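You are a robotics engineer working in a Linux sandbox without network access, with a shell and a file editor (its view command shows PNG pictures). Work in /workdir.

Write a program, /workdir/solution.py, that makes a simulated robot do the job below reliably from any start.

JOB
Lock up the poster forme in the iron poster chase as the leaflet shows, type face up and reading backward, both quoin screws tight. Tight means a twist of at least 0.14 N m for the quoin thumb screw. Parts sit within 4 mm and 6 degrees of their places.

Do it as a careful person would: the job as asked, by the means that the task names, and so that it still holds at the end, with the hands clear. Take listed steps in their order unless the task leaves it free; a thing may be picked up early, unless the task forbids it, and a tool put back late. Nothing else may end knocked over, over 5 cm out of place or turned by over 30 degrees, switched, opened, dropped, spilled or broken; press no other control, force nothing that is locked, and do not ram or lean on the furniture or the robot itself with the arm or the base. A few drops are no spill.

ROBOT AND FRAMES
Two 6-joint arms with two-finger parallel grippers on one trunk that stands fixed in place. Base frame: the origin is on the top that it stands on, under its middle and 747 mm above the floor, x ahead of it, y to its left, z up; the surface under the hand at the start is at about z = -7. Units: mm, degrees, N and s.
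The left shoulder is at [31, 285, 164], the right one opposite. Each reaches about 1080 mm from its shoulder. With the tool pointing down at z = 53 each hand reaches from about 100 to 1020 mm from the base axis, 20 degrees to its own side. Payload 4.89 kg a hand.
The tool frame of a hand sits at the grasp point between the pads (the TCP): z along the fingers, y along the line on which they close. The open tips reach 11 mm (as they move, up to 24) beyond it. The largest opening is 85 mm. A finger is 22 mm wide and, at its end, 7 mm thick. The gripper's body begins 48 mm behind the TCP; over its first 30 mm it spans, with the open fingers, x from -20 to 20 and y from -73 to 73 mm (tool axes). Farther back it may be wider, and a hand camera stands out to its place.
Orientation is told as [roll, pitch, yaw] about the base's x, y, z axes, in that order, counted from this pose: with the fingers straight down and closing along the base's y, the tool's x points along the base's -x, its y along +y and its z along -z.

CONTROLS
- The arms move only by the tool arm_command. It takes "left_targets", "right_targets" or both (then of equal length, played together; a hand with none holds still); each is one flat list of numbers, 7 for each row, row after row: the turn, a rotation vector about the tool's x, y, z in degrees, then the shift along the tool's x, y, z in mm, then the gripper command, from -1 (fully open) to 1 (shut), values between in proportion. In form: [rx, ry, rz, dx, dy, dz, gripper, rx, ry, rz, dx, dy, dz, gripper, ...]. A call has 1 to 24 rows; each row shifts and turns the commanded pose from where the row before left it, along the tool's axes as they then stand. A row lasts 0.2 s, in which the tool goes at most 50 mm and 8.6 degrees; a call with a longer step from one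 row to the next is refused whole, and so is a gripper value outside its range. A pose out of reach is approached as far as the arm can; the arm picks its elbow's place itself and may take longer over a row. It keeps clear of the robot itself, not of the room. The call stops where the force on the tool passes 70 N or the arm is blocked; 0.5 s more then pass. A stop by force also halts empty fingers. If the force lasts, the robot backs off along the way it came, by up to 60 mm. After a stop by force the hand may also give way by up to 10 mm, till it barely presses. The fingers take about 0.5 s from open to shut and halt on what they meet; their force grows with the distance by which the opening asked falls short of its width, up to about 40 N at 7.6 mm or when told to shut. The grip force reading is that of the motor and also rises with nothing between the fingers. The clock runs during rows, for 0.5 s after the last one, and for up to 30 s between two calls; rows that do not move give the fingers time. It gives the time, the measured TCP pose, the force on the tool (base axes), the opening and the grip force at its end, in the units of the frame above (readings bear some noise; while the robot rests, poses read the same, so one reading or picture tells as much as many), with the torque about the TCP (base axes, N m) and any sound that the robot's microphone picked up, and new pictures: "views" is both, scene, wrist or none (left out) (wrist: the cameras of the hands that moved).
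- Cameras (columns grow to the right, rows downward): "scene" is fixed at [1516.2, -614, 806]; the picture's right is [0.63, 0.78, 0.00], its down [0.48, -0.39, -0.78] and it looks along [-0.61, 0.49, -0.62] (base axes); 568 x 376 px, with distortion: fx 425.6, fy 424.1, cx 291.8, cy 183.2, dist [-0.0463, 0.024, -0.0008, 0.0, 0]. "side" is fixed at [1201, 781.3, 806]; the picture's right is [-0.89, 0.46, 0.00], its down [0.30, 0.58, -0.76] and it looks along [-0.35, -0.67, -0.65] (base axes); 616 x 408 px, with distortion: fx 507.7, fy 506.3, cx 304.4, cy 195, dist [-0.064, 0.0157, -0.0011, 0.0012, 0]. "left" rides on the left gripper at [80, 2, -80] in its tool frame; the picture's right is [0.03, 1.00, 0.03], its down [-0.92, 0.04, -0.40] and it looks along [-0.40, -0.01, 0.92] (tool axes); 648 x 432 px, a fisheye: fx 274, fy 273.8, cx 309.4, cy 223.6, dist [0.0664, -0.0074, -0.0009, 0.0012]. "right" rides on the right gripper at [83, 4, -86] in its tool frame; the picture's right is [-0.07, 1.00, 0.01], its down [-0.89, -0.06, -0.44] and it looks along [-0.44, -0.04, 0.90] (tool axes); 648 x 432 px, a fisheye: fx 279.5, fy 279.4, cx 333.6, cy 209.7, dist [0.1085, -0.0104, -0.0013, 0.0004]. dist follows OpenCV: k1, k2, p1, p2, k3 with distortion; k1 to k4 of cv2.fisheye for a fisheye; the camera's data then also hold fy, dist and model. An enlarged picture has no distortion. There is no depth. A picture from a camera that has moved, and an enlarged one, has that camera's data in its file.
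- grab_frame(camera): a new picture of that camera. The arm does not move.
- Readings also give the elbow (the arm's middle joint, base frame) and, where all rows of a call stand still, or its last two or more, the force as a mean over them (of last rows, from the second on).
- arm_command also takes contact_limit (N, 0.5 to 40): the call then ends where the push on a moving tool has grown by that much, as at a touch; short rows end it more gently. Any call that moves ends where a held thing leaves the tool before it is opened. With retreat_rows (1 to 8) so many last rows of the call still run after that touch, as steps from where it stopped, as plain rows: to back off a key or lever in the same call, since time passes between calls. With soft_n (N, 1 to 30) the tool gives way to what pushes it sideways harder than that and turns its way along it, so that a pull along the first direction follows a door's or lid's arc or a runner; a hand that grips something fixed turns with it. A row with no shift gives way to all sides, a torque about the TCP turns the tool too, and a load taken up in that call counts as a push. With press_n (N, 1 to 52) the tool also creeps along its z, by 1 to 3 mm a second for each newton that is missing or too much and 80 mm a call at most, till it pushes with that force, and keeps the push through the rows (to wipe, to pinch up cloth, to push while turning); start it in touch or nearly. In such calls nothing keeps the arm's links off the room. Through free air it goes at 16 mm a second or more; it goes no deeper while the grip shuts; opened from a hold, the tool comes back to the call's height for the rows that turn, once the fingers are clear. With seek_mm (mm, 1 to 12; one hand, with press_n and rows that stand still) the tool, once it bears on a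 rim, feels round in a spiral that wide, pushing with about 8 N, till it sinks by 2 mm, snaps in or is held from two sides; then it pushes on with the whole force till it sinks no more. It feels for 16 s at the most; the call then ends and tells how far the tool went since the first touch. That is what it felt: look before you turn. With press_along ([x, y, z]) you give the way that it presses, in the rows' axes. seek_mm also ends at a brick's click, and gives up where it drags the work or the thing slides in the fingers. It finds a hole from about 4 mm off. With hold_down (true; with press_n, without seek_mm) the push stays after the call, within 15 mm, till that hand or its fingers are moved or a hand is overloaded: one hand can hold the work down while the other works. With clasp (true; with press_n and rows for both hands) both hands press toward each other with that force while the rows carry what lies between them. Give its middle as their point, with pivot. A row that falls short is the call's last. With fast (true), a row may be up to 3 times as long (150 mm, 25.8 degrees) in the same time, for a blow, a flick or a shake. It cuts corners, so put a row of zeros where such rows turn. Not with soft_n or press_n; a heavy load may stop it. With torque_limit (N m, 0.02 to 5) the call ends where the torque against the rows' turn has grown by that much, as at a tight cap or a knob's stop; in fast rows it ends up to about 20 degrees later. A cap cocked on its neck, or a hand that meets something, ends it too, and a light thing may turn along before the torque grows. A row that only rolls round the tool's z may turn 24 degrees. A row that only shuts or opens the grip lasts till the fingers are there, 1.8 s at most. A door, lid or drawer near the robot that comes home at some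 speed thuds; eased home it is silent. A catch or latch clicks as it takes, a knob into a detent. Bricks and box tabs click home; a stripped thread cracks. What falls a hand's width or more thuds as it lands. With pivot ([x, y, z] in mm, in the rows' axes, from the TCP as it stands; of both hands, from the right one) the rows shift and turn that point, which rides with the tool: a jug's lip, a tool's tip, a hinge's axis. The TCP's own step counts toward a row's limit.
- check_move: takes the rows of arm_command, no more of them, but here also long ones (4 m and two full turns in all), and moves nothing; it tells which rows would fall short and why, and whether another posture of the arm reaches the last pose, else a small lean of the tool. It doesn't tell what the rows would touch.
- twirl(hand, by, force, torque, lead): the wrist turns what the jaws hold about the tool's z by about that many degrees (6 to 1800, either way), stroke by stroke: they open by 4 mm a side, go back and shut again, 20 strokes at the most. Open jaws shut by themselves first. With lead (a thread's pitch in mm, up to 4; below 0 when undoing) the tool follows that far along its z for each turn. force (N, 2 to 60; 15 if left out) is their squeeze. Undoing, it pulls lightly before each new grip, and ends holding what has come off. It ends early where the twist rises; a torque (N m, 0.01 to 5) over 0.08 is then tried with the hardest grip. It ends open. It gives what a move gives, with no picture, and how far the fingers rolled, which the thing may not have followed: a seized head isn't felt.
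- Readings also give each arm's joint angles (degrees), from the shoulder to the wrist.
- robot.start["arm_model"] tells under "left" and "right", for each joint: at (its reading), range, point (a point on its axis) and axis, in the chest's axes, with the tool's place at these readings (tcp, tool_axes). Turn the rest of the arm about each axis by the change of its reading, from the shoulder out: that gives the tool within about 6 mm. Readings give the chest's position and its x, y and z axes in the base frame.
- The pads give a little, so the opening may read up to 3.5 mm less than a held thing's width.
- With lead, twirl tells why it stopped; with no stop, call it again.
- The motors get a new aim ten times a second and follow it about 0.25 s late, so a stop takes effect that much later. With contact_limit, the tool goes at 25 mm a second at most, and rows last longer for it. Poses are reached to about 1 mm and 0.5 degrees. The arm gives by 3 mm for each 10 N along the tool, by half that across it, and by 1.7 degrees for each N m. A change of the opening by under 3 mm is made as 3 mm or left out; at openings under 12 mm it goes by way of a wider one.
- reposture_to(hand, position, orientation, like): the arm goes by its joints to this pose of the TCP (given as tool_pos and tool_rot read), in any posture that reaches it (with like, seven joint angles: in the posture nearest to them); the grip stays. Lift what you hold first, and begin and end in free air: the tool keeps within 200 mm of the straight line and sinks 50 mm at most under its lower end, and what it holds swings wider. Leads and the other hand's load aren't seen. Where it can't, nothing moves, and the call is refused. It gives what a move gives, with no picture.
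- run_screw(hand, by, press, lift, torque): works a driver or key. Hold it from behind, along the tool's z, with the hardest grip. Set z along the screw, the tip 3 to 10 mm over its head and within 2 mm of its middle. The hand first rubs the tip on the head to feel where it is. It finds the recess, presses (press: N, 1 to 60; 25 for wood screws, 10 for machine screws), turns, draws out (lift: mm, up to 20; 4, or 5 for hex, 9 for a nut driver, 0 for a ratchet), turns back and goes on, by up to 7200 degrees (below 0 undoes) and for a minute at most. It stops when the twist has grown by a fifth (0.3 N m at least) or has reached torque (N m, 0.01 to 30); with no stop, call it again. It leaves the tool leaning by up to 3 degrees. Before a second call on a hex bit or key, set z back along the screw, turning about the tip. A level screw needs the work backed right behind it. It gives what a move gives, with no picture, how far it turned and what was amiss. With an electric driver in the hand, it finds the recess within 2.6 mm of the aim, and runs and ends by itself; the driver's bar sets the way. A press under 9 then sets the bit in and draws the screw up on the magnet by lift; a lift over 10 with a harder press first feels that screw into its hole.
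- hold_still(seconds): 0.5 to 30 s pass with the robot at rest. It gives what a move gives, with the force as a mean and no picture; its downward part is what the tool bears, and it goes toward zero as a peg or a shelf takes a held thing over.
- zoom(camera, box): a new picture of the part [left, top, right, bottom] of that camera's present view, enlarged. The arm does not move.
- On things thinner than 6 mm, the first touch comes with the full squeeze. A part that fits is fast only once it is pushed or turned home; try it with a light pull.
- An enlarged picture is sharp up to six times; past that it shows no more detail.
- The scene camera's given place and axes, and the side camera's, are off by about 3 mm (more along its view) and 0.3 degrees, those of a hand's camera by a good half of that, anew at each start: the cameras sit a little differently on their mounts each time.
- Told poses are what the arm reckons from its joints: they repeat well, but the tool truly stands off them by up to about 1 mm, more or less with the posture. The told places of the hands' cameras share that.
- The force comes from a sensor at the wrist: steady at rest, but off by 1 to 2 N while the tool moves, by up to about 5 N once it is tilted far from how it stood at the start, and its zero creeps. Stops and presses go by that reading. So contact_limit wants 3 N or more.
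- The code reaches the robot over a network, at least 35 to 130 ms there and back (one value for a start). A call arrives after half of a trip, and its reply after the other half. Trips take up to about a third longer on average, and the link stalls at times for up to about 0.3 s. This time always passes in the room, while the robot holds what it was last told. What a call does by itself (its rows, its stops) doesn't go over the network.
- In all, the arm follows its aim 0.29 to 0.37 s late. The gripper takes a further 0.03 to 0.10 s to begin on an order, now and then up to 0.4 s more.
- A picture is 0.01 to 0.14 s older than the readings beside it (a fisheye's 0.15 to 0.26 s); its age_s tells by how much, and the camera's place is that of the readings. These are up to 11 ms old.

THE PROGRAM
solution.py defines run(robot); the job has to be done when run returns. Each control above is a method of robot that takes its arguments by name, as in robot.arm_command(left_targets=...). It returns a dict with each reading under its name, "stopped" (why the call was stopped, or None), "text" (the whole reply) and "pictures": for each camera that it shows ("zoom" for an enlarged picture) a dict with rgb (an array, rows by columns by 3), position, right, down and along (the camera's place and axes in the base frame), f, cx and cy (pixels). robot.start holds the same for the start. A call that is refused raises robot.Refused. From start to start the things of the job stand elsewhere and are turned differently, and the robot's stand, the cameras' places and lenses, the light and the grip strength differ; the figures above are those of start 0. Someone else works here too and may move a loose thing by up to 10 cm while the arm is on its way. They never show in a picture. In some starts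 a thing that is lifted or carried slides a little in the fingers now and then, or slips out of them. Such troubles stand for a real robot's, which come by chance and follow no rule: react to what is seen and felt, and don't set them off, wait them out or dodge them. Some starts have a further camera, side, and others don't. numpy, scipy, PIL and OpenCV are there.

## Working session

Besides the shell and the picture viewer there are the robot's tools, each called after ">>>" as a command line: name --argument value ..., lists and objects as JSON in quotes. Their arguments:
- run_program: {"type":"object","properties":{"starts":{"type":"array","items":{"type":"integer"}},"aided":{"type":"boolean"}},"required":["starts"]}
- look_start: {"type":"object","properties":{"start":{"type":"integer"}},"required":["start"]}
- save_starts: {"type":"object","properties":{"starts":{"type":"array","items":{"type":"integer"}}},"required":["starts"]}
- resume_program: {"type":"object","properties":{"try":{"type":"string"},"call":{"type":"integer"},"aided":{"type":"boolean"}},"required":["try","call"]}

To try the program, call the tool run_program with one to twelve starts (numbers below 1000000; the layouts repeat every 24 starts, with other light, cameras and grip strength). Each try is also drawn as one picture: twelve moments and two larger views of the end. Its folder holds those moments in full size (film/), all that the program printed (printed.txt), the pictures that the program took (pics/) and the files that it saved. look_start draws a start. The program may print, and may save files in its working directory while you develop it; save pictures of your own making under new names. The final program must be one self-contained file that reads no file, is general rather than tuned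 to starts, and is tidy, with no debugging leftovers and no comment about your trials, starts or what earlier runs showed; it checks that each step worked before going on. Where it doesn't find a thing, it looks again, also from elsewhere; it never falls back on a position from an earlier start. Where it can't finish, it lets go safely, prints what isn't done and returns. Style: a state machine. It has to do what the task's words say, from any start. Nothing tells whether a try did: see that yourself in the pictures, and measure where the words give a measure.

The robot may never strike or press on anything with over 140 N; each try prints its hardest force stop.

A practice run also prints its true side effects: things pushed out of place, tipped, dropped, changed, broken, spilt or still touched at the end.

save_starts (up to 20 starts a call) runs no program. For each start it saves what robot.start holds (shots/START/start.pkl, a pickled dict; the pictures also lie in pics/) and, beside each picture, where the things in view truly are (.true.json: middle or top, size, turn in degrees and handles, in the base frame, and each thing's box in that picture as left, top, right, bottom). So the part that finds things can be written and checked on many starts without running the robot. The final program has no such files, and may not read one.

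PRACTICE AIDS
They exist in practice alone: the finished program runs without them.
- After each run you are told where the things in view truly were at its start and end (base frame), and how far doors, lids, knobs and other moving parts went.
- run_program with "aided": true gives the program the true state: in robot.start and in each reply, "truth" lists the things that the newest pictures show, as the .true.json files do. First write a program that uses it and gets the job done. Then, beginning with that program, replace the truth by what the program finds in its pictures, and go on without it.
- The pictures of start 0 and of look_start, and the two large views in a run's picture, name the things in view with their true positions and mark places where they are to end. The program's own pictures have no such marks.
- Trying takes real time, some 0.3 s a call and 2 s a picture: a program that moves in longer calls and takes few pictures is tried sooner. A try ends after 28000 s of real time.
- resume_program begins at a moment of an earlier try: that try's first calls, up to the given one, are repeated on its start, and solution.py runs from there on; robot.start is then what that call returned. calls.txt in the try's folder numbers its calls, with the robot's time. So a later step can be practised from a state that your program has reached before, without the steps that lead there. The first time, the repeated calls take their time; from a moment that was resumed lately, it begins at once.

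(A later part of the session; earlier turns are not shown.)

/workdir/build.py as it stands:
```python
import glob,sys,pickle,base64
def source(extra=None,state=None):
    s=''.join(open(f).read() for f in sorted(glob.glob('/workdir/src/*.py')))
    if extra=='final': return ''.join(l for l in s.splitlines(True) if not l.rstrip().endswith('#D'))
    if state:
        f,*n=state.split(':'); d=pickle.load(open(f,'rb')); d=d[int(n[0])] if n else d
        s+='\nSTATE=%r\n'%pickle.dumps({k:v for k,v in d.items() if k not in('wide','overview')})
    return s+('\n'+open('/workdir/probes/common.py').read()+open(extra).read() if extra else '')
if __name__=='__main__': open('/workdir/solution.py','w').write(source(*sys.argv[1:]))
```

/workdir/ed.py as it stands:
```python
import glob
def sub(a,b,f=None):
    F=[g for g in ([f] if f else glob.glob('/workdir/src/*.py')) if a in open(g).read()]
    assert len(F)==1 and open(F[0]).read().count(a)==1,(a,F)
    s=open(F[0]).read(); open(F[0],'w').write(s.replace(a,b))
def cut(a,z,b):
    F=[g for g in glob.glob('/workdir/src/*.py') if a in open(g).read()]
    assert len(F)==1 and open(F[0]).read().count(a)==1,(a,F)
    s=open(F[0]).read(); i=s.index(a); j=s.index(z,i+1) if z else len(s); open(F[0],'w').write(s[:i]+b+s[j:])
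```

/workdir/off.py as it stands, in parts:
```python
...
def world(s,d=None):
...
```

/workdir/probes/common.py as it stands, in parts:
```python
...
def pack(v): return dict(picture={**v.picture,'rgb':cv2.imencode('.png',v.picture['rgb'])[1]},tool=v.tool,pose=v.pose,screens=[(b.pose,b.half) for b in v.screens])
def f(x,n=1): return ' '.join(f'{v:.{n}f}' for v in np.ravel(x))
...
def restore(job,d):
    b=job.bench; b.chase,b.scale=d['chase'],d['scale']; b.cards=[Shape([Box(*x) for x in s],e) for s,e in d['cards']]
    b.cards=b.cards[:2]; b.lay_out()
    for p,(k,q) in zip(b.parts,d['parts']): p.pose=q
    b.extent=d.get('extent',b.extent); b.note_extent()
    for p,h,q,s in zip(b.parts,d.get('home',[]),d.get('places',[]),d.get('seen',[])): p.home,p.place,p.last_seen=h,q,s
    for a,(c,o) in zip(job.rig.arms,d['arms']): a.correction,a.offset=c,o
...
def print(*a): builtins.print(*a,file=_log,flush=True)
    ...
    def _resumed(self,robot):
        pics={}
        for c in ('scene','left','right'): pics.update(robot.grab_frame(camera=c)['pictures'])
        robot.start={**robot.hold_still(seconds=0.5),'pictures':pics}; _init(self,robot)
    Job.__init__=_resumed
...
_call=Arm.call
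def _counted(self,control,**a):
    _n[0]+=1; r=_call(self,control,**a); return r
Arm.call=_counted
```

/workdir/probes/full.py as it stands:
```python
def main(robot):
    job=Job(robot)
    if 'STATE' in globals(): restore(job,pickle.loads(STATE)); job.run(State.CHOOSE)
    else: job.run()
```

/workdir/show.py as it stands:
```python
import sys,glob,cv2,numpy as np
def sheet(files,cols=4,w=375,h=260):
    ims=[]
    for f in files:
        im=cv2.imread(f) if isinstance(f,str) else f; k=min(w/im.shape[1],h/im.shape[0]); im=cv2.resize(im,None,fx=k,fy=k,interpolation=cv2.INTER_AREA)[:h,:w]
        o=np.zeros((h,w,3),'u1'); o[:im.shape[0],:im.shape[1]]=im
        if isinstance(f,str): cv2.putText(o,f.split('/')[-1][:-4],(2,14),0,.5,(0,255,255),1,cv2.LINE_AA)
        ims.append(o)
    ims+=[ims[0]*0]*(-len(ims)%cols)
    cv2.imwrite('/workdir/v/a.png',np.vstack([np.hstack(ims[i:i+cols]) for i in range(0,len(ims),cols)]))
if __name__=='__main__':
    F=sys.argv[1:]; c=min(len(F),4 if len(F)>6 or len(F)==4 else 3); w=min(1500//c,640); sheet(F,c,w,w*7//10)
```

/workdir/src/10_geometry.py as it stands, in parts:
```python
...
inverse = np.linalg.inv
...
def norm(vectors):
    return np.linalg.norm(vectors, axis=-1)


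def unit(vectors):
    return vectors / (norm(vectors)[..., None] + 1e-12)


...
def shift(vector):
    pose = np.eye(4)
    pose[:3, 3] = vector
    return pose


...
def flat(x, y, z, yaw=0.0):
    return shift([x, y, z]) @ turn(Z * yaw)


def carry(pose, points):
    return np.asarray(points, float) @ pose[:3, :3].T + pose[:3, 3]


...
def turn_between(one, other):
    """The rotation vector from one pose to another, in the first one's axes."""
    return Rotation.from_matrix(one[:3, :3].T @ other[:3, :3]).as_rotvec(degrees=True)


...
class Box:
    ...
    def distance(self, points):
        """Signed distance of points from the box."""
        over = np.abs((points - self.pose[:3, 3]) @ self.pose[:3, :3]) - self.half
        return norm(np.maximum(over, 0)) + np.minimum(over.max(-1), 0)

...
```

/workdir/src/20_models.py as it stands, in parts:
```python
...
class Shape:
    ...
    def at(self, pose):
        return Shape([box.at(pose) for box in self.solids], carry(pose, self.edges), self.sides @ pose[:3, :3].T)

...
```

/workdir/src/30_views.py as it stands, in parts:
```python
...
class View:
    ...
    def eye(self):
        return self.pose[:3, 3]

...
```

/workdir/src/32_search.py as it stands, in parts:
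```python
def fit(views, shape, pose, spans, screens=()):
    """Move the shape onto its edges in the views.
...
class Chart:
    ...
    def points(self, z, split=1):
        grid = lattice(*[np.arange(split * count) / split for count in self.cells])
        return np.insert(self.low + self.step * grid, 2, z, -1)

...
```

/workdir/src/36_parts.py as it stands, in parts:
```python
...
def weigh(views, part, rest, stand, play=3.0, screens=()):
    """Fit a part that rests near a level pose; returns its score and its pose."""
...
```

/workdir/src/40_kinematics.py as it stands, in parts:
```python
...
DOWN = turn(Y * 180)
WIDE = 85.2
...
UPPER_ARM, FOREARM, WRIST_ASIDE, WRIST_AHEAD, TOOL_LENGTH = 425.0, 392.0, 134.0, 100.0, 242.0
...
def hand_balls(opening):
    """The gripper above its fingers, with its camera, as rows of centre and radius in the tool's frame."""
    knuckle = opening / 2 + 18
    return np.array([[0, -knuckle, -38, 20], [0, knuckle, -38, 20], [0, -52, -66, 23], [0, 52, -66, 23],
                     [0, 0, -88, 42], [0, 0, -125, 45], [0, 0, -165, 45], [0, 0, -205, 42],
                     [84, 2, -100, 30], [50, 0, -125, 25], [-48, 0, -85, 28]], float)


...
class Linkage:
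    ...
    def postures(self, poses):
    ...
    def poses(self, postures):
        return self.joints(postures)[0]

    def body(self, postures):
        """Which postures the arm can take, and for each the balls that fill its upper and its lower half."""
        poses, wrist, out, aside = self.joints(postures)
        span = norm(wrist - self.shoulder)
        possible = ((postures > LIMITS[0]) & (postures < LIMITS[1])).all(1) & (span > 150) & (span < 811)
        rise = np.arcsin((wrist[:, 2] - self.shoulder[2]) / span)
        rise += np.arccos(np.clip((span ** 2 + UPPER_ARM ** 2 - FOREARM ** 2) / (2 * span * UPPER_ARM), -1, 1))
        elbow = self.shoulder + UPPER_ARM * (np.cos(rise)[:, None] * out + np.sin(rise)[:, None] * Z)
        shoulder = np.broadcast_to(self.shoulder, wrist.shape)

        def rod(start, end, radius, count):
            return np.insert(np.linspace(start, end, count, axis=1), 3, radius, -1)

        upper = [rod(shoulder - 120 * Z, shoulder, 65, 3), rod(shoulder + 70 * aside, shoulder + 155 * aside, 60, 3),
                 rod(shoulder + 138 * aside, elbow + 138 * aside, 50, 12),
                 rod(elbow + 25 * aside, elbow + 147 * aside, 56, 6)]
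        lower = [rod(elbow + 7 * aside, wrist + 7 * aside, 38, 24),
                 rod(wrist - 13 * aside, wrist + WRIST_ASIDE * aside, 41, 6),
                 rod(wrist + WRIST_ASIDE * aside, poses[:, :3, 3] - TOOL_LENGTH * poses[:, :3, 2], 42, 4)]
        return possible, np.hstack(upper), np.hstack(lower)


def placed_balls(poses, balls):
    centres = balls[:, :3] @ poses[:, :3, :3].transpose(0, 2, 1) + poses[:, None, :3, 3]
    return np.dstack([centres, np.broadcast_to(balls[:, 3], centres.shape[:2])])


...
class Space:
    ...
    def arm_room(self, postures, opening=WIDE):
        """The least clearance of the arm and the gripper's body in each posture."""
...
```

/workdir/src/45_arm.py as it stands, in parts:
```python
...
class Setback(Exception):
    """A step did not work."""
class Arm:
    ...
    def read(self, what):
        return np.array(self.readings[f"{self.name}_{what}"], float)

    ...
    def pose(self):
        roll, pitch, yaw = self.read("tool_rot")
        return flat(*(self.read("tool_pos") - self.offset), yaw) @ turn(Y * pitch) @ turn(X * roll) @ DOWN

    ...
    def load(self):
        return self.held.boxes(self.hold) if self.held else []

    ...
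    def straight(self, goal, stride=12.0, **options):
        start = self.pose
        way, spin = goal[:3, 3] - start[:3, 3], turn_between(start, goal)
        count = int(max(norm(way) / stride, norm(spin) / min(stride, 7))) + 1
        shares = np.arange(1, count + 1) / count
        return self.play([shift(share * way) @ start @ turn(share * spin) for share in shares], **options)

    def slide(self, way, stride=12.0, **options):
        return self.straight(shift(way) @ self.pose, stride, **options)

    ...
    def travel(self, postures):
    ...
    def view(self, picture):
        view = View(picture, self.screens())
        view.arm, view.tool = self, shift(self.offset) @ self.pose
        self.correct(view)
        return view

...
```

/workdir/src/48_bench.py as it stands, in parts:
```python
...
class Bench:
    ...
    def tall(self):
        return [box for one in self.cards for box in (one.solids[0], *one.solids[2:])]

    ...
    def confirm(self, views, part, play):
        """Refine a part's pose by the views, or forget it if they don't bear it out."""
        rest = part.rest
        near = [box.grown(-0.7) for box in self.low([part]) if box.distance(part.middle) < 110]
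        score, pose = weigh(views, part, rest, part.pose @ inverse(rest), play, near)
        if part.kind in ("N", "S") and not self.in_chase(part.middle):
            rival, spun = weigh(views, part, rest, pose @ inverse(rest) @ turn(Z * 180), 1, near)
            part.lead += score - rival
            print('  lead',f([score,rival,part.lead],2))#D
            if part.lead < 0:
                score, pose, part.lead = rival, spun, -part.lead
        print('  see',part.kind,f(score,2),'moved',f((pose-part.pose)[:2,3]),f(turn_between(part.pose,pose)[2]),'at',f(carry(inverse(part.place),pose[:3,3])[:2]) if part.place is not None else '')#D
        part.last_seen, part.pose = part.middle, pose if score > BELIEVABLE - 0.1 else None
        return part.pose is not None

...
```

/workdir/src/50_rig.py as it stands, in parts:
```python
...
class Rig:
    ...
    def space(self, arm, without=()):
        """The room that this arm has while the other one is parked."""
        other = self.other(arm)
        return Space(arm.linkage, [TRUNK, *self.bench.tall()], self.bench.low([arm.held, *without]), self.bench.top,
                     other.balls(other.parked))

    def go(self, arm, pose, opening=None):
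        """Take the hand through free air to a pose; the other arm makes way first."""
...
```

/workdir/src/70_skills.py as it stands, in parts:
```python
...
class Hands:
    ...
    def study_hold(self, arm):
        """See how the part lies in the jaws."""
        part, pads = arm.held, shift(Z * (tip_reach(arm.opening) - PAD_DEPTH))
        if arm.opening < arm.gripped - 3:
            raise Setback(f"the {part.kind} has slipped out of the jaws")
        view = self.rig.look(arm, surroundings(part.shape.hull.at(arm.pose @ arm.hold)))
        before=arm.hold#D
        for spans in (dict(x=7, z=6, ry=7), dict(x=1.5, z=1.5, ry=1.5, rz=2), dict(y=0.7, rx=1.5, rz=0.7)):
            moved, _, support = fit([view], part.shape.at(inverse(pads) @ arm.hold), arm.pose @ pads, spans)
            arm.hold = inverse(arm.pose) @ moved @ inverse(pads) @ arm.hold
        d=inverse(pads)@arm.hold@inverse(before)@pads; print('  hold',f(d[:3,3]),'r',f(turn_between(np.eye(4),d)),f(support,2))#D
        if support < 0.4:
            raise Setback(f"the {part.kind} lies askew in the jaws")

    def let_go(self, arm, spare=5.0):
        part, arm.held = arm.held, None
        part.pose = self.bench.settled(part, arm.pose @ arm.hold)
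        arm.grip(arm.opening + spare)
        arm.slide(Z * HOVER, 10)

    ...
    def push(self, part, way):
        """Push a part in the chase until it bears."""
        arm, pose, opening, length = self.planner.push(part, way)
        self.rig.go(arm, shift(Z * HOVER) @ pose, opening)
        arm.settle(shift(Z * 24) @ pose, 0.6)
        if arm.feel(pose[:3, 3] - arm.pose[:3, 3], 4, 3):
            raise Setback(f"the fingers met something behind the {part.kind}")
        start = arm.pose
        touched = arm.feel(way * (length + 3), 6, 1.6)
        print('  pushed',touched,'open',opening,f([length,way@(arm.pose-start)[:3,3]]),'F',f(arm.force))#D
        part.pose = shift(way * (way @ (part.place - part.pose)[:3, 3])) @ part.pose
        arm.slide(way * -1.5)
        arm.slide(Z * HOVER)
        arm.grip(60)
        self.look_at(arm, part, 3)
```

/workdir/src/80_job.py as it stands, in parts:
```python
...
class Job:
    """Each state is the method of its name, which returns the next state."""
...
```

View /workdir/v/a.png

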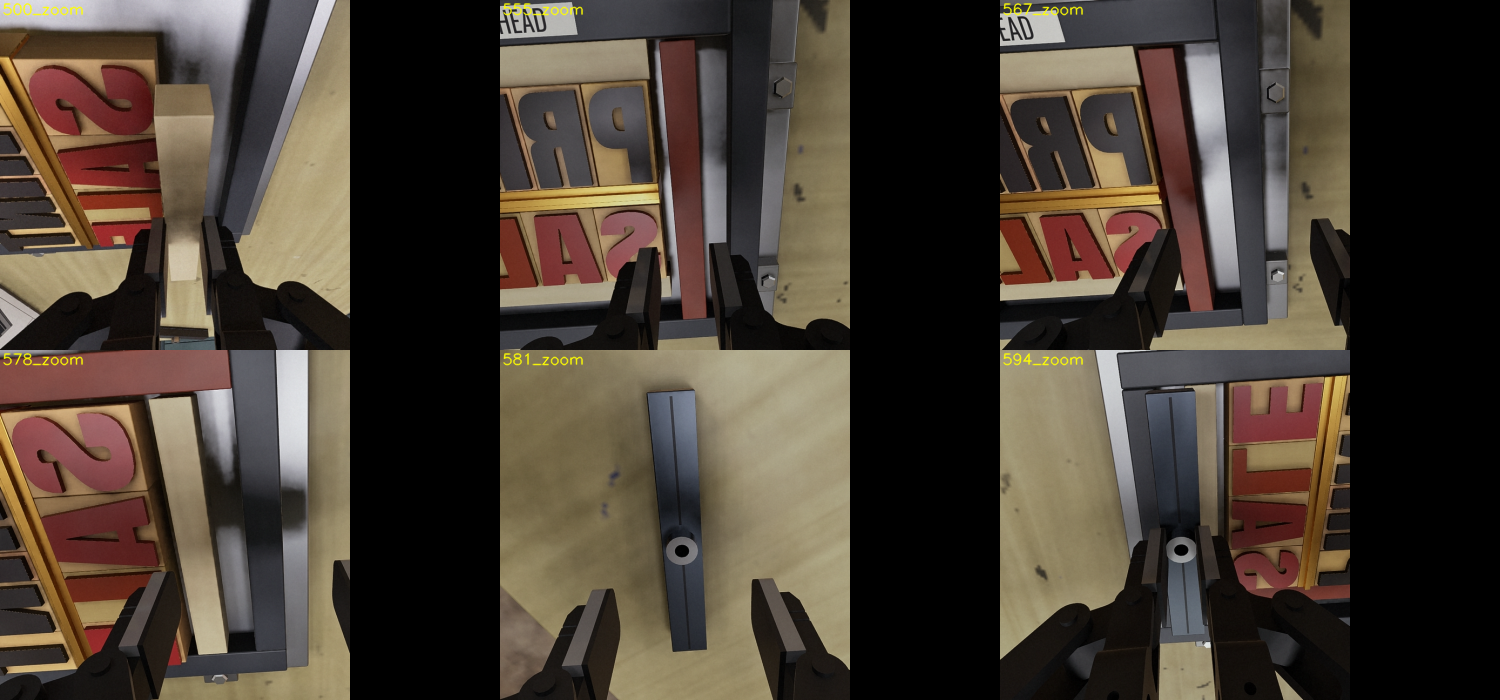

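```bash
cd /workdir && python - <<'EOF'
from ed import *
sub("        arm.slide(way * -1.5)\n","        arm.slide(way * -min(way @ (arm.pose - start)[:3, 3], 7), 4)\n")
cut("        before=arm.hold#D","    def let_go",'''        shape, tries = part.shape.at(inverse(pads) @ arm.hold), []
        for play, bonus in ((1, 0.08), (3, 0), (7, 0)):
            moved = arm.pose @ pads
            for spans in (dict(x=play, z=0.8 * play, ry=1.3 * play), dict(x=0.7, y=0.7, ry=1, rx=1, rz=1.5)):
                moved, _, support = fit([view], shape, moved, spans)
            tries.append((support + bonus, inverse(arm.pose) @ moved @ inverse(pads) @ arm.hold))
        dump('hold',view,part,arm.pose@pads,inverse(pads)@arm.hold); before=arm.hold#D
        support, arm.hold = max(tries, key=first)
        d=inverse(pads)@arm.hold@inverse(before)@pads; print('  hold',f(d[:3,3]),'r',f(turn_between(np.eye(4),d)),f([t[0] for t in tries],2))#D
        if support < 0.4:
            raise Setback(f"the {part.kind} lies askew in the jaws")

''')
sub('''        score, pose = weigh(views, part, rest, part.pose @ inverse(rest), play, near)
''','''        score, pose = weigh(views, part, rest, part.pose @ inverse(rest), play, near)
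        dump('see',views[-1],part,part.pose,[(b.pose,b.half) for b in near])#D
''')
sub("    _n[0]+=1; r=_call(self,control,**a); return r\n","""    _n[0]+=1; r=_call(self,control,**a)
    x=' '.join(l for l in r['text'].split('\\n') if not l.startswith(('left_','right_','chest','t:')))
    if control not in('zoom','grab_frame'): builtins.print(_n[0],self.name,control,f(self.pose[:3,3]),'P',f(self.posture,0),'F',f(self.force),'o',self.opening,x,file=_log2,flush=True)
    return r
_log2=open('calls2.txt','w') if _log else None
def dump(tag,view,part,*rest):
    with open('dump.pkl','ab') as o: pickle.dump((tag,_n[0],{**pack(view),'picture':{**view.picture,'rgb':cv2.imencode('.jpg',view.picture['rgb'],[1,97,cv2.IMWRITE_JPEG_SAMPLING_FACTOR,cv2.IMWRITE_JPEG_SAMPLING_FACTOR_444])[1]}},part.kind,*rest),o)
""",'probes/common.py')
sub("_init(self,robot)","_init(self,robot); _n[0]=CALL+4",'probes/common.py')
sub("s+='\\nSTATE=%r\\n'%","s+='\\nCALL=%s'%(n[-1] if n else 0)+'\\nSTATE=%r\\n'%",'build.py')
EOF
python build.py probes/full.py runs/019_start63/S.pkl:519
```

```text
(no output)
```

>>> resume_program --try "runs/019_start63" --call 519

```text
start 63: the program ran to its end; ended at 980 s after 131 calls; force stops 1, the hardest at 110 N; side effects: none; picture: runs/020_start63/film.png
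truly, at the start (base frame, mm): poster letter p middle [874.0, -364.0, 9.0], turned 130.0 degrees; poster letter r middle [666.0, -331.0, 9.0], turned -155.0 degrees; poster letter i middle [703.0, -466.0, 9.0], turned 160.0 degrees; poster letter n middle [704.0, -248.0, 9.0], turned -164.0 degrees; poster letter t middle [884.0, -442.0, 9.0], turned 75.0 degrees; poster letter s middle [641.0, -250.0, 9.0], turned 95.0 degrees; poster letter a middle [928.0, -105.0, 9.0], turned -156.0 degrees; poster letter l middle [905.0, -252.0, 9.0], turned 146.0 degrees; poster letter e middle [829.0, -259.0, 9.0], turned -79.0 degrees; beech furniture stick middle [962.0, 66.0, 6.0], turned 154.0 degrees; beech furniture stick middle [708.0, 138.0, 6.0], turned 70.0 degrees; brass rule middle [855.0, 427.0, 9.0], turned -138.0 degrees; red side stick middle [610.0, 166.0, 6.0], turned 97.0 degrees; steel quoin middle [834.0, 249.0, 10.0], turned -150.0 degrees; steel quoin middle [784.0, -566.0, 10.0], turned 154.0 degrees; quoin thumb screw middle [615.0, 332.0, 11.0], turned 68.0 degrees
truly, at the end (base frame, mm): poster letter p middle [673.0, -41.0, 21.0], turned 93.0 degrees; poster letter r middle [674.0, -72.0, 21.0], turned 93.0 degrees; poster letter i middle [676.0, -95.0, 21.0], turned -87.0 degrees; poster letter n middle [677.0, -119.0, 21.0], turned 93.0 degrees; poster letter t middle [678.0, -150.0, 21.0], turned 93.0 degrees; poster letter s middle [734.0, -41.0, 21.0], turned 93.0 degrees; poster letter a middle [736.0, -78.0, 21.0], turned 93.0 degrees; poster letter l middle [737.0, -112.0, 21.0], turned 93.0 degrees; poster letter e middle [739.0, -144.0, 21.0], turned 93.0 degrees; beech furniture stick middle [769.0, -90.0, 17.0], turned 93.0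 degrees; beech furniture stick middle [643.0, -97.0, 17.0], turned 93.0 degrees; brass rule middle [706.0, -93.0, 21.0], turned 93.0 degrees; red side stick middle [713.0, -15.0, 17.0], turned 4.0 degrees; steel quoin middle [711.0, 4.0, 21.0], turned -177.0 degrees; steel quoin middle [787.0, -87.0, 21.0], turned -87.0 degrees; quoin thumb screw middle [680.0, 133.0, 7.0], turned 14.0 degrees
```

```bash
cd /workdir; cat runs/020*/log.txt | cut -c1-600; head -14 runs/020*/calls2.txt | cut -c1-300
```

```text
[523] PUSH beech stick t 775.0
  pushed False open 32 4.6 6.2 F 3.4 1.4 0.2
  see beech stick 0.77 moved -0.2 -0.9 0.1 at -0.8 0.3
[532] FETCH quoin t 789.5
  right 0.0 True
  see quoin 0.86 moved 0.2 -0.1 0.1 at -477.5 28.5
  grip 14.7 14.9 80.7 err 0.3 -0.9 -0.9 F -0.5 0.5 0.3
  lifted F 0.5 0.2 -2.6 -0.040 0.070 -0.020
  hold -0.2 -0.7 -0.2 r -0.2 -2.0 0.1 0.95 0.87 0.61
  hold -0.0 -0.2 -0.8 r -0.1 1.6 0.1 0.95 0.86 0.85
  lowered 1.0 off -0.3 -0.9 1.0 F -0.2 0.3 -2.3
  see quoin 0.83 moved -0.4 0.5 0.2 at 0.2 -0.5
[554] FETCH quoin t 819.7
  left 0.0 True
  see quoin 0.89 moved 0.8 -0.2 -0.1 at -135.0 -239.6
  grip 14.7 14.9 83.7 err -0.2 -0.2 0.8 F -0.3 1.9 0.2
  lifted F 0.0 0.6 -2.4 -0.100 0.000 0.010
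  hold 0.1 0.5 -0.7 r 0.0 -0.0 -0.0 0.96 0.83 0.80
  hold 0.7 -0.4 -0.3 r -0.2 -0.5 0.0 0.90 0.79 0.79
  lowered 1.2 off 0.6 -0.3 1.2 F 0.0 0.6 -2.0
  see quoin 0.83 moved 0.6 0.4 0.1 at -0.0 -0.7
[578] FETCH screw t 854.1
  left 0.0 True
  see screw 0.55 moved 1.5 0.0 0.0 at 502.9 121.0
  grip 24.5 24.5 87.7 err 0.2 -0.2 -0.1 F -0.1 1.7 0.1
  lifted F -0.1 0.8 -1.4 -0.130 -0.030 0.010
  hold -0.8 0.4 1.2 r 0.5 0.1 -2.5 0.84 0.79 0.78
  hold -0.5 -0.0 0.7 r 0.0 -0.3 -0.5 0.87 0.79 0.79
  lowered -1.8 off 0.3 -1.0 -1.8 F 0.8 0.9 1.2
  twirl {'stopped': 'the force on the tool passed its limit at 110 N (the readings are from after the stop); the commanded pose is now the measured one', 't': 908.5, 'hardest press of base, trunk or arm so far': '46 N', 'stops so far': '1, the hardest at 110 N', 'fingers rolled': 330.0, 'strokes': 3, 'pictures': {}} ['t: 908.5', 'hardest press of base, trunk or arm so far: 46 N', 'stops so far: 1, the hardest at 110 N', 'stopped: the force on the tool passed its limit at 110 N (the readings are from after the stop); the commanded pose is now the measured one', 'fingers rolled: 330.0', 'strokes
  twirl {'stopped': 'the jaws are shut, and hold nothing', 't': 910.7, 'hardest press of base, trunk or arm so far': '46 N', 'stops so far': '1, the hardest at 110 N', 'fingers rolled': 0.0, 'strokes': 0, 'pictures': {}} ['t: 910.7', 'hardest press of base, trunk or arm so far: 46 N', 'stops so far: 1, the hardest at 110 N', 'fingers rolled: 0.0', 'strokes: 0', 'stopped: the jaws are shut, and hold nothing'] 0.3 -1.6 1.7 -25.762102310447027
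[606] FETCH screw t 913.2
  left 5.5 False
  see screw 0.59 moved 1.5 0.1 0.0 at 332.7 78.8
  grip 24.5 24.7 75.0 err 0.1 0.3 -0.3 F 0.3 0.9 0.2
  lifted F 0.5 0.8 -1.5 -0.130 0.100 0.030
  hold -0.1 1.0 -0.0 r 1.1 0.7 -0.5 0.62 0.50 0.40
  hold -0.6 -0.2 1.2 r 0.3 -0.1 -0.6 0.83 0.76 0.75
  lowered -1.3 off 0.3 -0.1 -1.3 F 1.0 0.2 0.1
[626] FETCH screw t 941.9
  left 0.0 True
  see screw 0.65 moved -0.9 0.7 0.0 at 130.6 26.8
  grip 24.5 14.4 0.0 err 2.0 -1.5 8.7 F 0.6 0.5 0.1
the jaws did not shut on the screw
[633] RECOVER screw t 951.1
[634] FETCH screw t 952.6
  left 0.0 True
  see screw 0.33 moved 2.0 6.2 0.0 at 136.6 24.5
the screw is not where it was
[637] RECOVER screw t 954.8
[637] SEARCH screw t 954.8
[640] FETCH screw t 957.9
  right 0.0 True
  see screw 0.26 moved -0.1 1.5 0.0 at 137.5 22.7
the screw is not where it was
[644] RECOVER screw t 968.2
[644] SEARCH screw t 968.2
the screw was not found
524 right arm_command 811.1 -87.9 75.2 P 14 710 75 0 0 102 F -0.7 0.2 0.4 o 32.4 right joints allow a turn about the tool's z of: [70.0, -270.0] hardest press of base, trunk or arm so far: 46 N
525 right arm_command 810.3 -87.3 60.6 P 15 711 61 -0 -0 102 F 0.3 0.4 0.2 o 32.4 right joints allow a turn about the tool's z of: [70.0, -270.0] hardest press of base, trunk or arm so far: 46 N
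526 right arm_command 809.6 -87.6 36.5 P 15 711 36 -0 -0 102 F 0.0 0.5 0.3 o 32.4 right joints allow a turn about the tool's z of: [70.0, -270.0] hardest press of base, trunk or arm so far: 46 N
527 right arm_command 803.4 -87.6 36.8 P 15 704 37 -0 -0 102 F 3.4 1.4 0.2 o 32.4 right joints allow a turn about the tool's z of: [70.0, -270.0] hardest press of base, trunk or arm so far: 46 N
528 right arm_command 808.4 -87.7 36.1 P 15 710 36 -0 -0 102 F -0.1 0.4 0.1 o 32.4 right joints allow a turn about the tool's z of: [70.0, -270.0] hardest press of base, trunk or arm so far: 46 N
529 right arm_command 808.5 -87.7 75.8 P 15 709 76 -0 -0 102 F -0.3 0.4 0.3 o 32.4 right joints allow a turn about the tool's z of: [70.0, -270.0] hardest press of base, trunk or arm so far: 46 N
530 right arm_command 808.5 -87.7 75.7 P 15 709 76 -0 -0 102 F -0.1 0.3 0.1 o 60.5 right joints allow a turn about the tool's z of: [70.0, -270.0] hardest press of base, trunk or arm so far: 46 N
531 right arm_command 808.5 -87.7 75.7 P 15 709 76 -0 -0 102 F -0.3 0.6 0.2 o 60.5 right joints allow a turn about the tool's z of: [70.0, -270.0] hardest press of base, trunk or arm so far: 46 N
533 right arm_command 784.7 -566.5 79.9 P -22 627 80 -0 0 4 F -0.7 0.6 -0.2 o 49.2 right joints allow a turn about the tool's z of: [170.0, -180.0] hardest press of base, trunk or arm so far: 46 N
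534 right arm_command 784.8 -566.2 79.7 P -22 628 80 -0 0 4 F -0.4 0.6 -0.2 o 49.2 right joints allow a turn about the tool's z of: [170.0, -180.0] hardest press of base, trunk or arm so far: 46 N
536 right arm_command 785.0 -566.2 69.5 P -22 628 70 -0 0 4 F -0.7 0.6 0.4 o 32.4 right joints allow a turn about the tool's z of: [170.0, -180.0] hardest press of base, trunk or arm so far: 46 N
537 right arm_command 784.0 -567.2 68.5 P -22 625 68 0 -0 4 F -0.5 0.9 0.3 o 32.4 right joints allow a turn about the tool's z of: [170.0, -180.0] hardest press of base, trunk or arm so far: 46 N
538 right arm_command 784.2 -565.6 69.9 P -22 627 70 -0 0 4 F -0.2 0.1 0.1 o 32.4 right joints allow a turn about the tool's z of: [170.0, -180.0] hardest press of base, trunk or arm so far: 46 N
539 right arm_command 784.6 -567.1 38.7 P -22 628 39 -0 -0 4 F -0.2 0.4 0.0 o 32.4 right joints allow a turn about the tool's z of: [170.0, -180.0] hardest press of base, trunk or arm so far: 46 N
```

```bash
cd /workdir && sed -i 's/[a-z]* joints allow a turn about the tool.s z of: \[[^]]*\]//g; s/hardest press of base, trunk or arm so far/HP/; s/stops so far: 1, the hardest at 110 N//' runs/020*/calls2.txt; awk '($1>=596 && $1<=605)||($1>=626&&$1<=634)' runs/020*/calls2.txt | cut -c1-330; tail -1 runs/020*/calls2.txt; python show.py $(ls runs/020_start63/pics/*.png | tail -14 | sed -n '1p;3,4p;8,9p;11p')
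```

```text
596 left arm_command 787.1 -87.3 88.8 P 26 778 89 -0 -0 4 F -0.2 0.7 -0.7 o 24.5  HP: 46 N
597 left arm_command 787.4 -89.1 79.4 P 26 777 79 0 -1 4 F -0.4 0.6 -0.2 o 24.5  HP: 46 N
598 left arm_command 788.1 -88.0 79.5 P 26 777 80 0 0 4 F -0.2 0.9 -0.3 o 24.5  HP: 46 N
599 left arm_command 787.3 -87.3 79.2 P 26 778 79 -0 -1 4 F 0.1 0.7 -0.9 o 24.5  HP: 46 N
600 left arm_command 787.7 -87.3 77.6 P 26 779 78 -0 -1 4 F -0.1 0.3 -1.0 o 24.5  HP: 46 N
601 left arm_command 787.5 -87.1 73.3 P 26 778 73 -0 -1 4 F 0.8 0.9 1.2 o 24.5  HP: 46 N
602 left twirl 788.0 -87.9 76.7 P 26 780 77 -1 -1 -26 F -0.2 1.7 3.9 o 0.0 HP: 46 N  stopped: the force on the tool passed its limit at 110 N (the readings are from after the stop); the commanded pose is now the measured one fingers rolled: 330.0 strokes: 3
603 left twirl 787.6 -87.5 76.8 P 26 780 77 -1 -1 -26 F 0.4 0.4 -0.5 o 0.0 HP: 46 N  fingers rolled: 0.0 strokes: 0 stopped: the jaws are shut, and hold nothing
604 left arm_command 787.7 -87.4 116.7 P 26 780 117 -1 -1 -26 F 0.5 1.5 -0.3 o 0.0  HP: 46 N 
605 left arm_command 787.7 -87.4 116.6 P 26 781 117 -1 -1 -26 F 0.4 1.3 -0.5 o 0.0  HP: 46 N 
626 left arm_command 680.2 130.4 74.3 P 16 616 74 -9 -6 27 F 0.6 1.0 -1.0 o 36.7  HP: 46 N 
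627 left arm_command 679.6 132.5 78.0 P 14 569 78 0 -0 -2 F 0.3 1.0 -1.3 o 59.5  HP: 46 N 
628 left arm_command 679.8 132.5 78.2 P 14 569 78 0 -0 -2 F 0.3 1.0 -1.4 o 59.5  HP: 46 N 
630 left arm_command 678.9 133.0 70.9 P 14 568 71 0 -0 -2 F 0.6 1.1 0.0 o 42.7  HP: 46 N 
631 left arm_command 679.3 133.7 45.5 P 14 567 46 0 -0 -2 F 0.4 1.5 -0.1 o 42.5  the left forearm leant on something, up to 52 N HP: 52 N 
632 left arm_command 679.3 133.9 45.3 P 14 568 45 0 -1 -2 F -0.2 2.1 -0.6 o 27.6  the left forearm leant on something, up to 52 N HP: 52 N 
633 left arm_command 680.6 131.7 46.8 P 14 567 47 1 -0 -2 F 0.6 0.5 0.1 o 14.4  the left forearm leant on something, up to 62 N HP: 62 N 
634 left arm_command 677.9 132.9 78.4 P 14 567 78 0 -0 -2 F 0.0 1.1 -0.3 o 14.4  the left forearm leant on something, up to 62 N HP: 62 N 
649 right arm_command 660.6 137.0 209.2 P 33 708 209 0 -0 -162 F 0.4 0.3 0.3 o 60.0  HP: 62 N 
```

View /workdir/v/a.png

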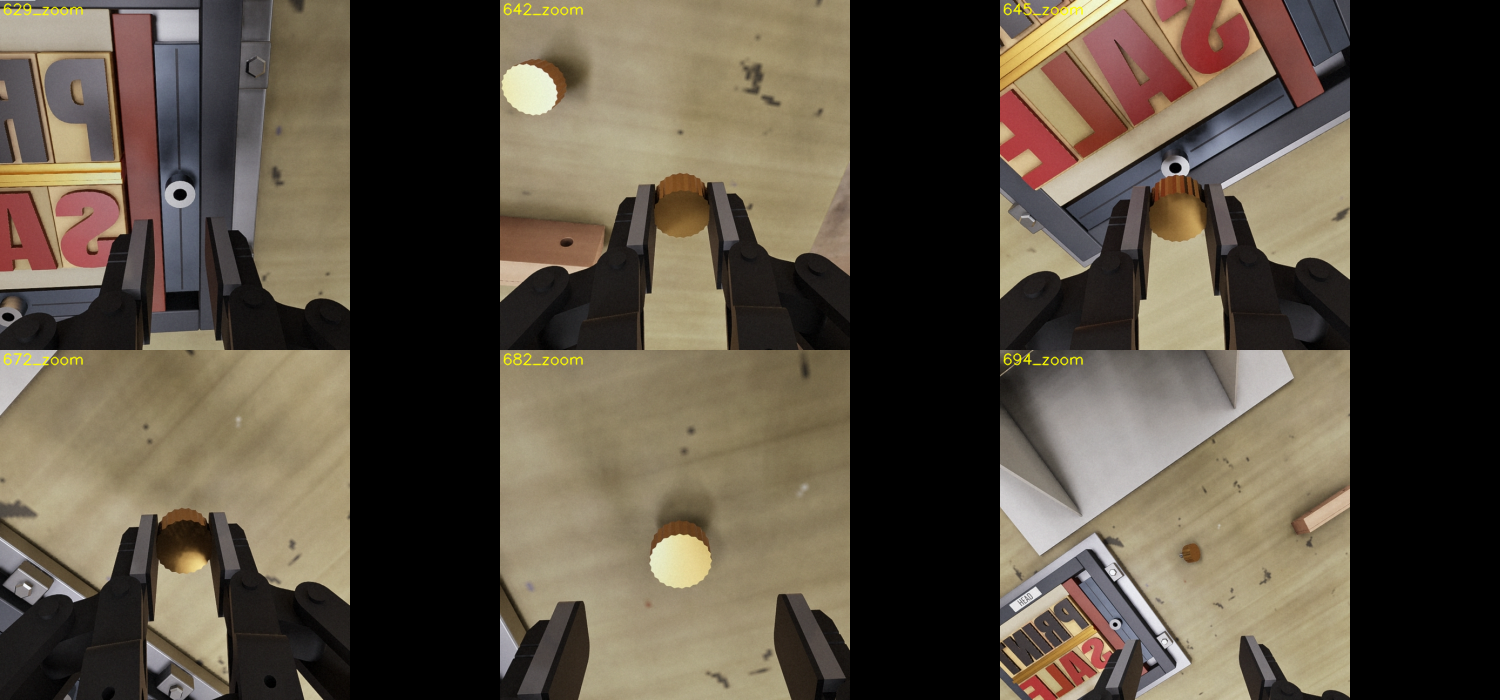

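```bash
cd /workdir && python show.py $(ls runs/020_start63/pics/*.png | tail -14 | sed -n '5p') $(ls runs/020_start63/film/*.png | sed -n '9p;11p'); ls runs/020_start63/film | tr '\n' ' '; cat > t.py <<'EOF'
from off import *
job=world(15,pickle.load(open('runs/019_start63/S.pkl','rb'))[519]); b=job.bench
def rep(job,arm,T):
    P=arm.linkage.postures(T); ok,up,lo=arm.linkage.body(P); B=lo[0][:24]
    for c in job.bench.cards:
        F=c.solids[1]; fr=F.pose@shift([-F.half[0],0,-F.half[2]]); d=c.solids[0].distance(B[:,:3])-38
        print('  card k',f(F.half[1]/210),'min',f(d.min(),0),'top edge',f(carry(inverse(fr),c.solids[0].points(1e4))[-1],0),'elbow',f(carry(inverse(fr),B[0,:3]),0),'wrist',f(carry(inverse(fr),B[-1,:3]),0))
rep(job,job.rig.arms[1],flat(679.3,133.7,45.5,-16)@DOWN)
job=world(5); rep(job,job.rig.arms[0],flat(850,25,46,0)@DOWN)
EOF
python t.py
```

```text
00_0s.png 01_39s.png 02_83s.png 03_122s.png 04_171s.png 05_245s.png 06_343s.png 07_475s.png 08_654s.png 09_767s.png 10_859s.png 11_980s.png   card k 0.96 min 406 top edge 147 201 255 elbow 227 -690 515 wrist -80 -591 292
  card k 0.95 min 44 top edge 146 200 253 elbow -80 208 515 wrist 231 121 292
  card k 0.95 min 218 top edge 146 200 253 elbow -22 -537 295 wrist 343 -395 290
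  card k 0.95 min 4 top edge 145 200 253 elbow 202 105 295 wrist -159 -47 290
```

View /workdir/v/a.png

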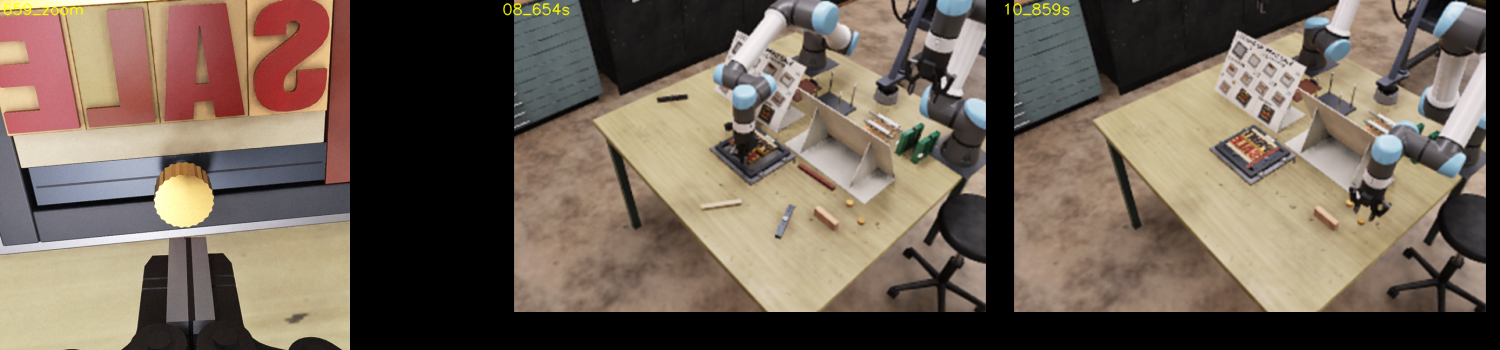

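```bash
cd /workdir && python - <<'EOF'
from ed import *
sub("('left_','right_','chest','t:')","('left_','right_','chest','t:','left j','right j','hardest','stops so')",'probes/common.py')
sub("    if control not in('zoom'","    if 'leant' in x or r['stopped'] and 'contact' not in r['stopped'] and 'push' not in r['stopped']: print('  !!',_n[0],x[:200])\n    if control not in('zoom'",'probes/common.py')
EOF
cat > probes/lean.py <<'EOF'
def main(robot):
    job=Job(robot); restore(job,pickle.loads(STATE)); rig=job.rig; rng=np.random.default_rng(1); out=[]
    for arm in rig.arms:
        sp=rig.space(arm); n=0; L=arm.linkage
        while n<16:
            P=np.array([rng.uniform(-12,40),rng.uniform(500,790),65,rng.choice([0,15,30,45]),0,rng.choice([-90,90])]); T=L.poses(P)[0]
            zs=np.arange(0,260,5.); Ps=L.postures([shift(Z*z)@T for z in zs]); R=sp.arm_room(Ps)
            ok,up,lo=L.body(Ps); W=np.hstack([up[:,8:],lo]); C=np.min([(b.distance(W[...,:3])-W[...,3]).min(1) for b in job.bench.tall()],0)
            H=placed_balls(L.poses(Ps),hand_balls(WIDE)); HC=np.min([(b.distance(H[...,:3])-H[...,3]).min() for b in job.bench.tall()])
            if not(-60<C[0]<5 and HC>50 and (C>75).any()): continue
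            i=np.argmax(C>75)
            if not ok[:i+1].all(): continue
            n+=1; hi=Ps[i]+[0,-120,200,0,0,0]
            rig.go(arm,L.poses(hi)[0]); arm.travel(np.linspace(arm.posture,Ps[i],30))
            for j in range(i-1,-1,-1):
                arm.straight(L.poses(Ps[j])[0],3); txt=[l for l in arm.readings['text'].split('\n') if 'leant' in l]
                if txt or C[j]<-15: break
            out.append((arm.name,arm.pose,txt,arm.read('elbow'))); pickle.dump(out,open('lean.pkl','wb'))
            arm.straight(L.poses(Ps[i])[0],25); arm.travel(np.linspace(arm.posture,hi,30))
EOF
python - <<'EOF'
import pickle; print(list(pickle.load(open('/workdir/runs/019_start63/S.pkl','rb')))[:4])
EOF
```

```text
[46, 57, 61, 62]
```

```bash
cd /workdir && python build.py probes/lean.py runs/019_start63/S.pkl:57
```

```text
(no output)
```

>>> resume_program --try "runs/019_start63" --call 57

```text
start 63: the program ran to its end; ended at 1075 s after 710 calls; force stops 0; side effects: none; picture: runs/021_start63/film.png
truly, at the start (base frame, mm): poster letter p middle [874.0, -364.0, 9.0], turned 130.0 degrees; poster letter r middle [666.0, -331.0, 9.0], turned -155.0 degrees; poster letter i middle [703.0, -466.0, 9.0], turned 160.0 degrees; poster letter n middle [704.0, -248.0, 9.0], turned -164.0 degrees; poster letter t middle [884.0, -442.0, 9.0], turned 75.0 degrees; poster letter s middle [641.0, -250.0, 9.0], turned 95.0 degrees; poster letter a middle [928.0, -105.0, 9.0], turned -156.0 degrees; poster letter l middle [905.0, -252.0, 9.0], turned 146.0 degrees; poster letter e middle [829.0, -259.0, 9.0], turned -79.0 degrees; beech furniture stick middle [962.0, 66.0, 6.0], turned 154.0 degrees; beech furniture stick middle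 [708.0, 138.0, 6.0], turned 70.0 degrees; brass rule middle [855.0, 427.0, 9.0], turned -138.0 degrees; red side stick middle [610.0, 166.0, 6.0], turned 97.0 degrees; steel quoin middle [834.0, 249.0, 10.0], turned -150.0 degrees; steel quoin middle [784.0, -566.0, 10.0], turned 154.0 degrees; quoin thumb screw middle [615.0, 332.0, 11.0], turned 68.0 degrees
truly, at the end (base frame, mm): poster letter p middle [874.0, -364.0, 9.0], turned 130.0 degrees; poster letter r middle [666.0, -331.0, 9.0], turned -155.0 degrees; poster letter i middle [703.0, -466.0, 9.0], turned 160.0 degrees; poster letter n middle [704.0, -248.0, 9.0], turned -164.0 degrees; poster letter t middle [884.0, -442.0, 9.0], turned 75.0 degrees; poster letter s middle [641.0, -250.0, 9.0], turned 95.0 degrees; poster letter a middle [928.0, -105.0, 9.0], turned -156.0 degrees; poster letter l middle [905.0, -252.0, 9.0], turned 146.0 degrees; poster letter e middle [829.0, -259.0, 9.0], turned -79.0 degrees; beech furniture stick middle [962.0, 66.0, 6.0], turned 154.0 degrees; beech furniture stick middle [736.0, 184.0, 6.0], turned 71.0 degrees; brass rule middle [855.0, 427.0, 9.0], turned -138.0 degrees; red side stick middle [610.0, 166.0, 6.0], turned 97.0 degrees; steel quoin middle [834.0, 249.0, 10.0], turned -150.0 degrees; steel quoin middle [784.0, -566.0, 10.0], turned 154.0 degrees; quoin thumb screw middle [615.0, 332.0, 11.0], turned 68.0 degrees
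```

```bash
cd /workdir && cat > t.py <<'EOF'
from off import *
job=world(15,pickle.load(open('runs/019_start63/S.pkl','rb'))[57]); b=job.bench
for name,T,txt,el in pickle.load(open(glob.glob('runs/021*/lean.pkl')[0],'rb')):
    arm=job.rig.arms[name=='left']; P=arm.linkage.postures(T); ok,up,lo=arm.linkage.body(P); B=np.vstack([lo[0],up[0][8:]])
    c=min(b.cards,key=lambda c:c.solids[0].distance(B[:,:3]).min()); F=c.solids[1]; fr=inverse(F.pose@shift([-F.half[0],0,-F.half[2]])); d=c.solids[0].distance(B[:,:3])-B[:,3]
    print(name[0],b.cards.index(c),'d',f(d.min(),0),d.argmin(),'E',f(carry(fr,B[0,:3]),0),'W',f(carry(fr,B[23,:3]),0),'de',f(norm(el-B[0,:3]),0),''.join(txt).replace('leant on something, up to','').replace('the '+name,''))
EOF
python t.py
```

```text
r 1 d 19 30 E -95 -436 489 W 222 -290 310 de 0  forearm  8 N
r 1 d 13 30 E -63 -348 407 W 244 -129 302 de 0  forearm  27 N
r 1 d 4 30 E -95 -416 481 W 211 -252 299 de 1  forearm  5 N
r 1 d 0 30 E -109 -452 506 W 195 -324 295 de 2  forearm  22 N
r 1 d 19 30 E -42 -348 378 W 273 -139 275 de 1  forearm  13 N
r 1 d 22 30 E -42 -343 374 W 273 -127 285 de 0  forearm  5 N
r 1 d 7 30 E -106 -441 500 W 202 -300 302 de 1  forearm  9 N
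r 0 d 23 16 E 270 31 507 W 26 5 201 de 1  forearm  9 N
r 1 d 21 30 E -60 -350 405 W 250 -132 307 de 1  forearm  24 N
r 1 d 21 30 E -59 -340 394 W 249 -113 310 de 1  forearm  30 N
r 0 d 21 30 E 250 27 491 W 14 0 179 de 0  forearm  23 N
r 1 d 21 30 E -44 -346 380 W 271 -132 286 de 1  forearm  17 N
r 1 d 20 30 E -76 -382 446 W 237 -188 310 de 1  forearm  7 N
r 1 d 13 30 E -94 -422 483 W 217 -263 307 de 1  forearm  5 N
r 1 d 21 30 E -80 -395 458 W 234 -212 311 de 1  forearm  48 N
r 1 d 21 30 E -60 -355 409 W 252 -142 305 de 0  forearm  7 N
l 1 d 1 13 E -9 42 342 W 295 -186 247 de 1  forearm  9 N
l 1 d 1 12 E 14 130 391 W 317 -2 180 de 1  forearm  5 N
l 1 d 8 30 E -111 220 537 W 193 142 301 de 1  forearm  33 N
l 1 d 1 12 E 7 93 373 W 316 -78 203 de 1  forearm  14 N
l 1 d 5 27 E -62 59 429 W 215 -175 280 de 1  forearm  9 N
l 1 d 18 30 E -55 87 444 W 242 -124 301 de 1  forearm  13 N
l 1 d 10 30 E -98 200 525 W 207 96 301 de 1  forearm  34 N
l 1 d 2 15 E -19 94 410 W 274 -81 216 de 0  forearm  6 N
l 1 d 2 13 E -10 40 341 W 294 -191 251 de 1  forearm  7 N
l 1 d 2 11 E 16 93 358 W 333 -80 207 de 1  forearm  12 N
l 1 d 22 30 E -83 137 494 W 219 -39 317 de 1  forearm  52 N
l 1 d 4 11 E 28 159 389 W 336 56 169 de 1 
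l 1 d 18 30 E -90 237 527 W 216 186 287 de 1  forearm  23 N
l 1 d 5 30 E -113 203 535 W 184 101 301 de 1  forearm  19 N
l 1 d 13 30 E -110 211 534 W 195 118 307 de 1  forearm  22 N
l 1 d 0 13 E 6 140 410 W 300 17 181 de 1  forearm  12 N
```

```bash
cd /workdir && cat > t.py <<'EOF'
from off import *
job=world(15,pickle.load(open('runs/019_start63/S.pkl','rb'))[57]); b=job.bench
D=pickle.load(open(glob.glob('runs/021*/lean.pkl')[0],'rb'))+[('left',flat(679.3,133.7,45.5,-16)@DOWN,['x'],0)]
for a in (10,20,25,30,35,40):
    r=[]
    for name,T,txt,el in D:
        L=job.rig.arms[name=='left'].linkage; ok,up,lo=L.body(L.postures(T)); B=lo[0]; p=B[30,:3]-a*unit(B[33,:3]-B[30,:3])
        if min(c.solids[0].distance(B[:24,:3]).min() for c in b.cards)>43: r.append(min(c.solids[0].distance(p) for c in b.cards))
    print(a,f(sorted(r),0))
EOF
python t.py
```

```text
10 41 43 44 44 46 47 49 49 49 50 52 53 54 54 54 55 55 55 55 55 56 56 56 57 72
20 40 41 42 42 42 43 43 43 44 44 44 46 46 46 46 47 47 47 47 48 48 49 49 51 68
25 35 39 40 41 41 41 42 42 42 42 42 42 43 43 43 43 44 44 44 45 45 45 45 48 66
30 30 34 36 38 39 39 39 40 40 40 40 41 41 41 42 42 42 42 42 42 42 43 45 46 65
35 25 29 32 34 36 36 37 37 38 39 39 39 39 39 40 40 40 40 40 42 43 43 44 48 63
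40 21 25 27 31 32 33 34 34 36 37 37 38 38 38 38 38 39 40 41 41 43 45 45 51 62
```

```bash
cd /workdir && python - <<'EOF'
from ed import *
sub('''        lower = [rod(elbow + 7 * aside, wrist + 7 * aside, 38, 24),
                 rod(wrist - 13 * aside, wrist + WRIST_ASIDE * aside, 41, 6),
                 rod(wrist + WRIST_ASIDE * aside, poses[:, :3, 3] - TOOL_LENGTH * poses[:, :3, 2], 42, 4)]
''','''        second, third = wrist + WRIST_ASIDE * aside, poses[:, :3, 3] - TOOL_LENGTH * poses[:, :3, 2]
        lower = [rod(elbow + 7 * aside, wrist + 7 * aside, 41, 24), rod(wrist - 20 * aside, second, 43, 6),
                 rod(1.3 * second - 0.3 * third, third, 45, 5)]
''')
sub("for arm in rig.arms:","for arm in rig.arms[:1]:",'probes/lean.py')
sub("for b in job.bench.tall()],0)\n","for b in job.bench.tall()],0)\n            if (job.bench.cards[1].solids[0].distance(W[0,:,:3])-W[0,:,3]).min()<20: continue\n",'probes/lean.py')
sub("rng.uniform(-12,40),rng.uniform(500,790)","rng.uniform(-22,25),rng.uniform(620,800)",'probes/lean.py')
sub("(C>75).any()): continue\n            i=np.argmax(C>75)","(C>45).any()): continue\n            i=np.argmax(C>45)",'probes/lean.py')
EOF
python build.py probes/lean.py runs/019_start63/S.pkl:57
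```

```text
(no output)
```

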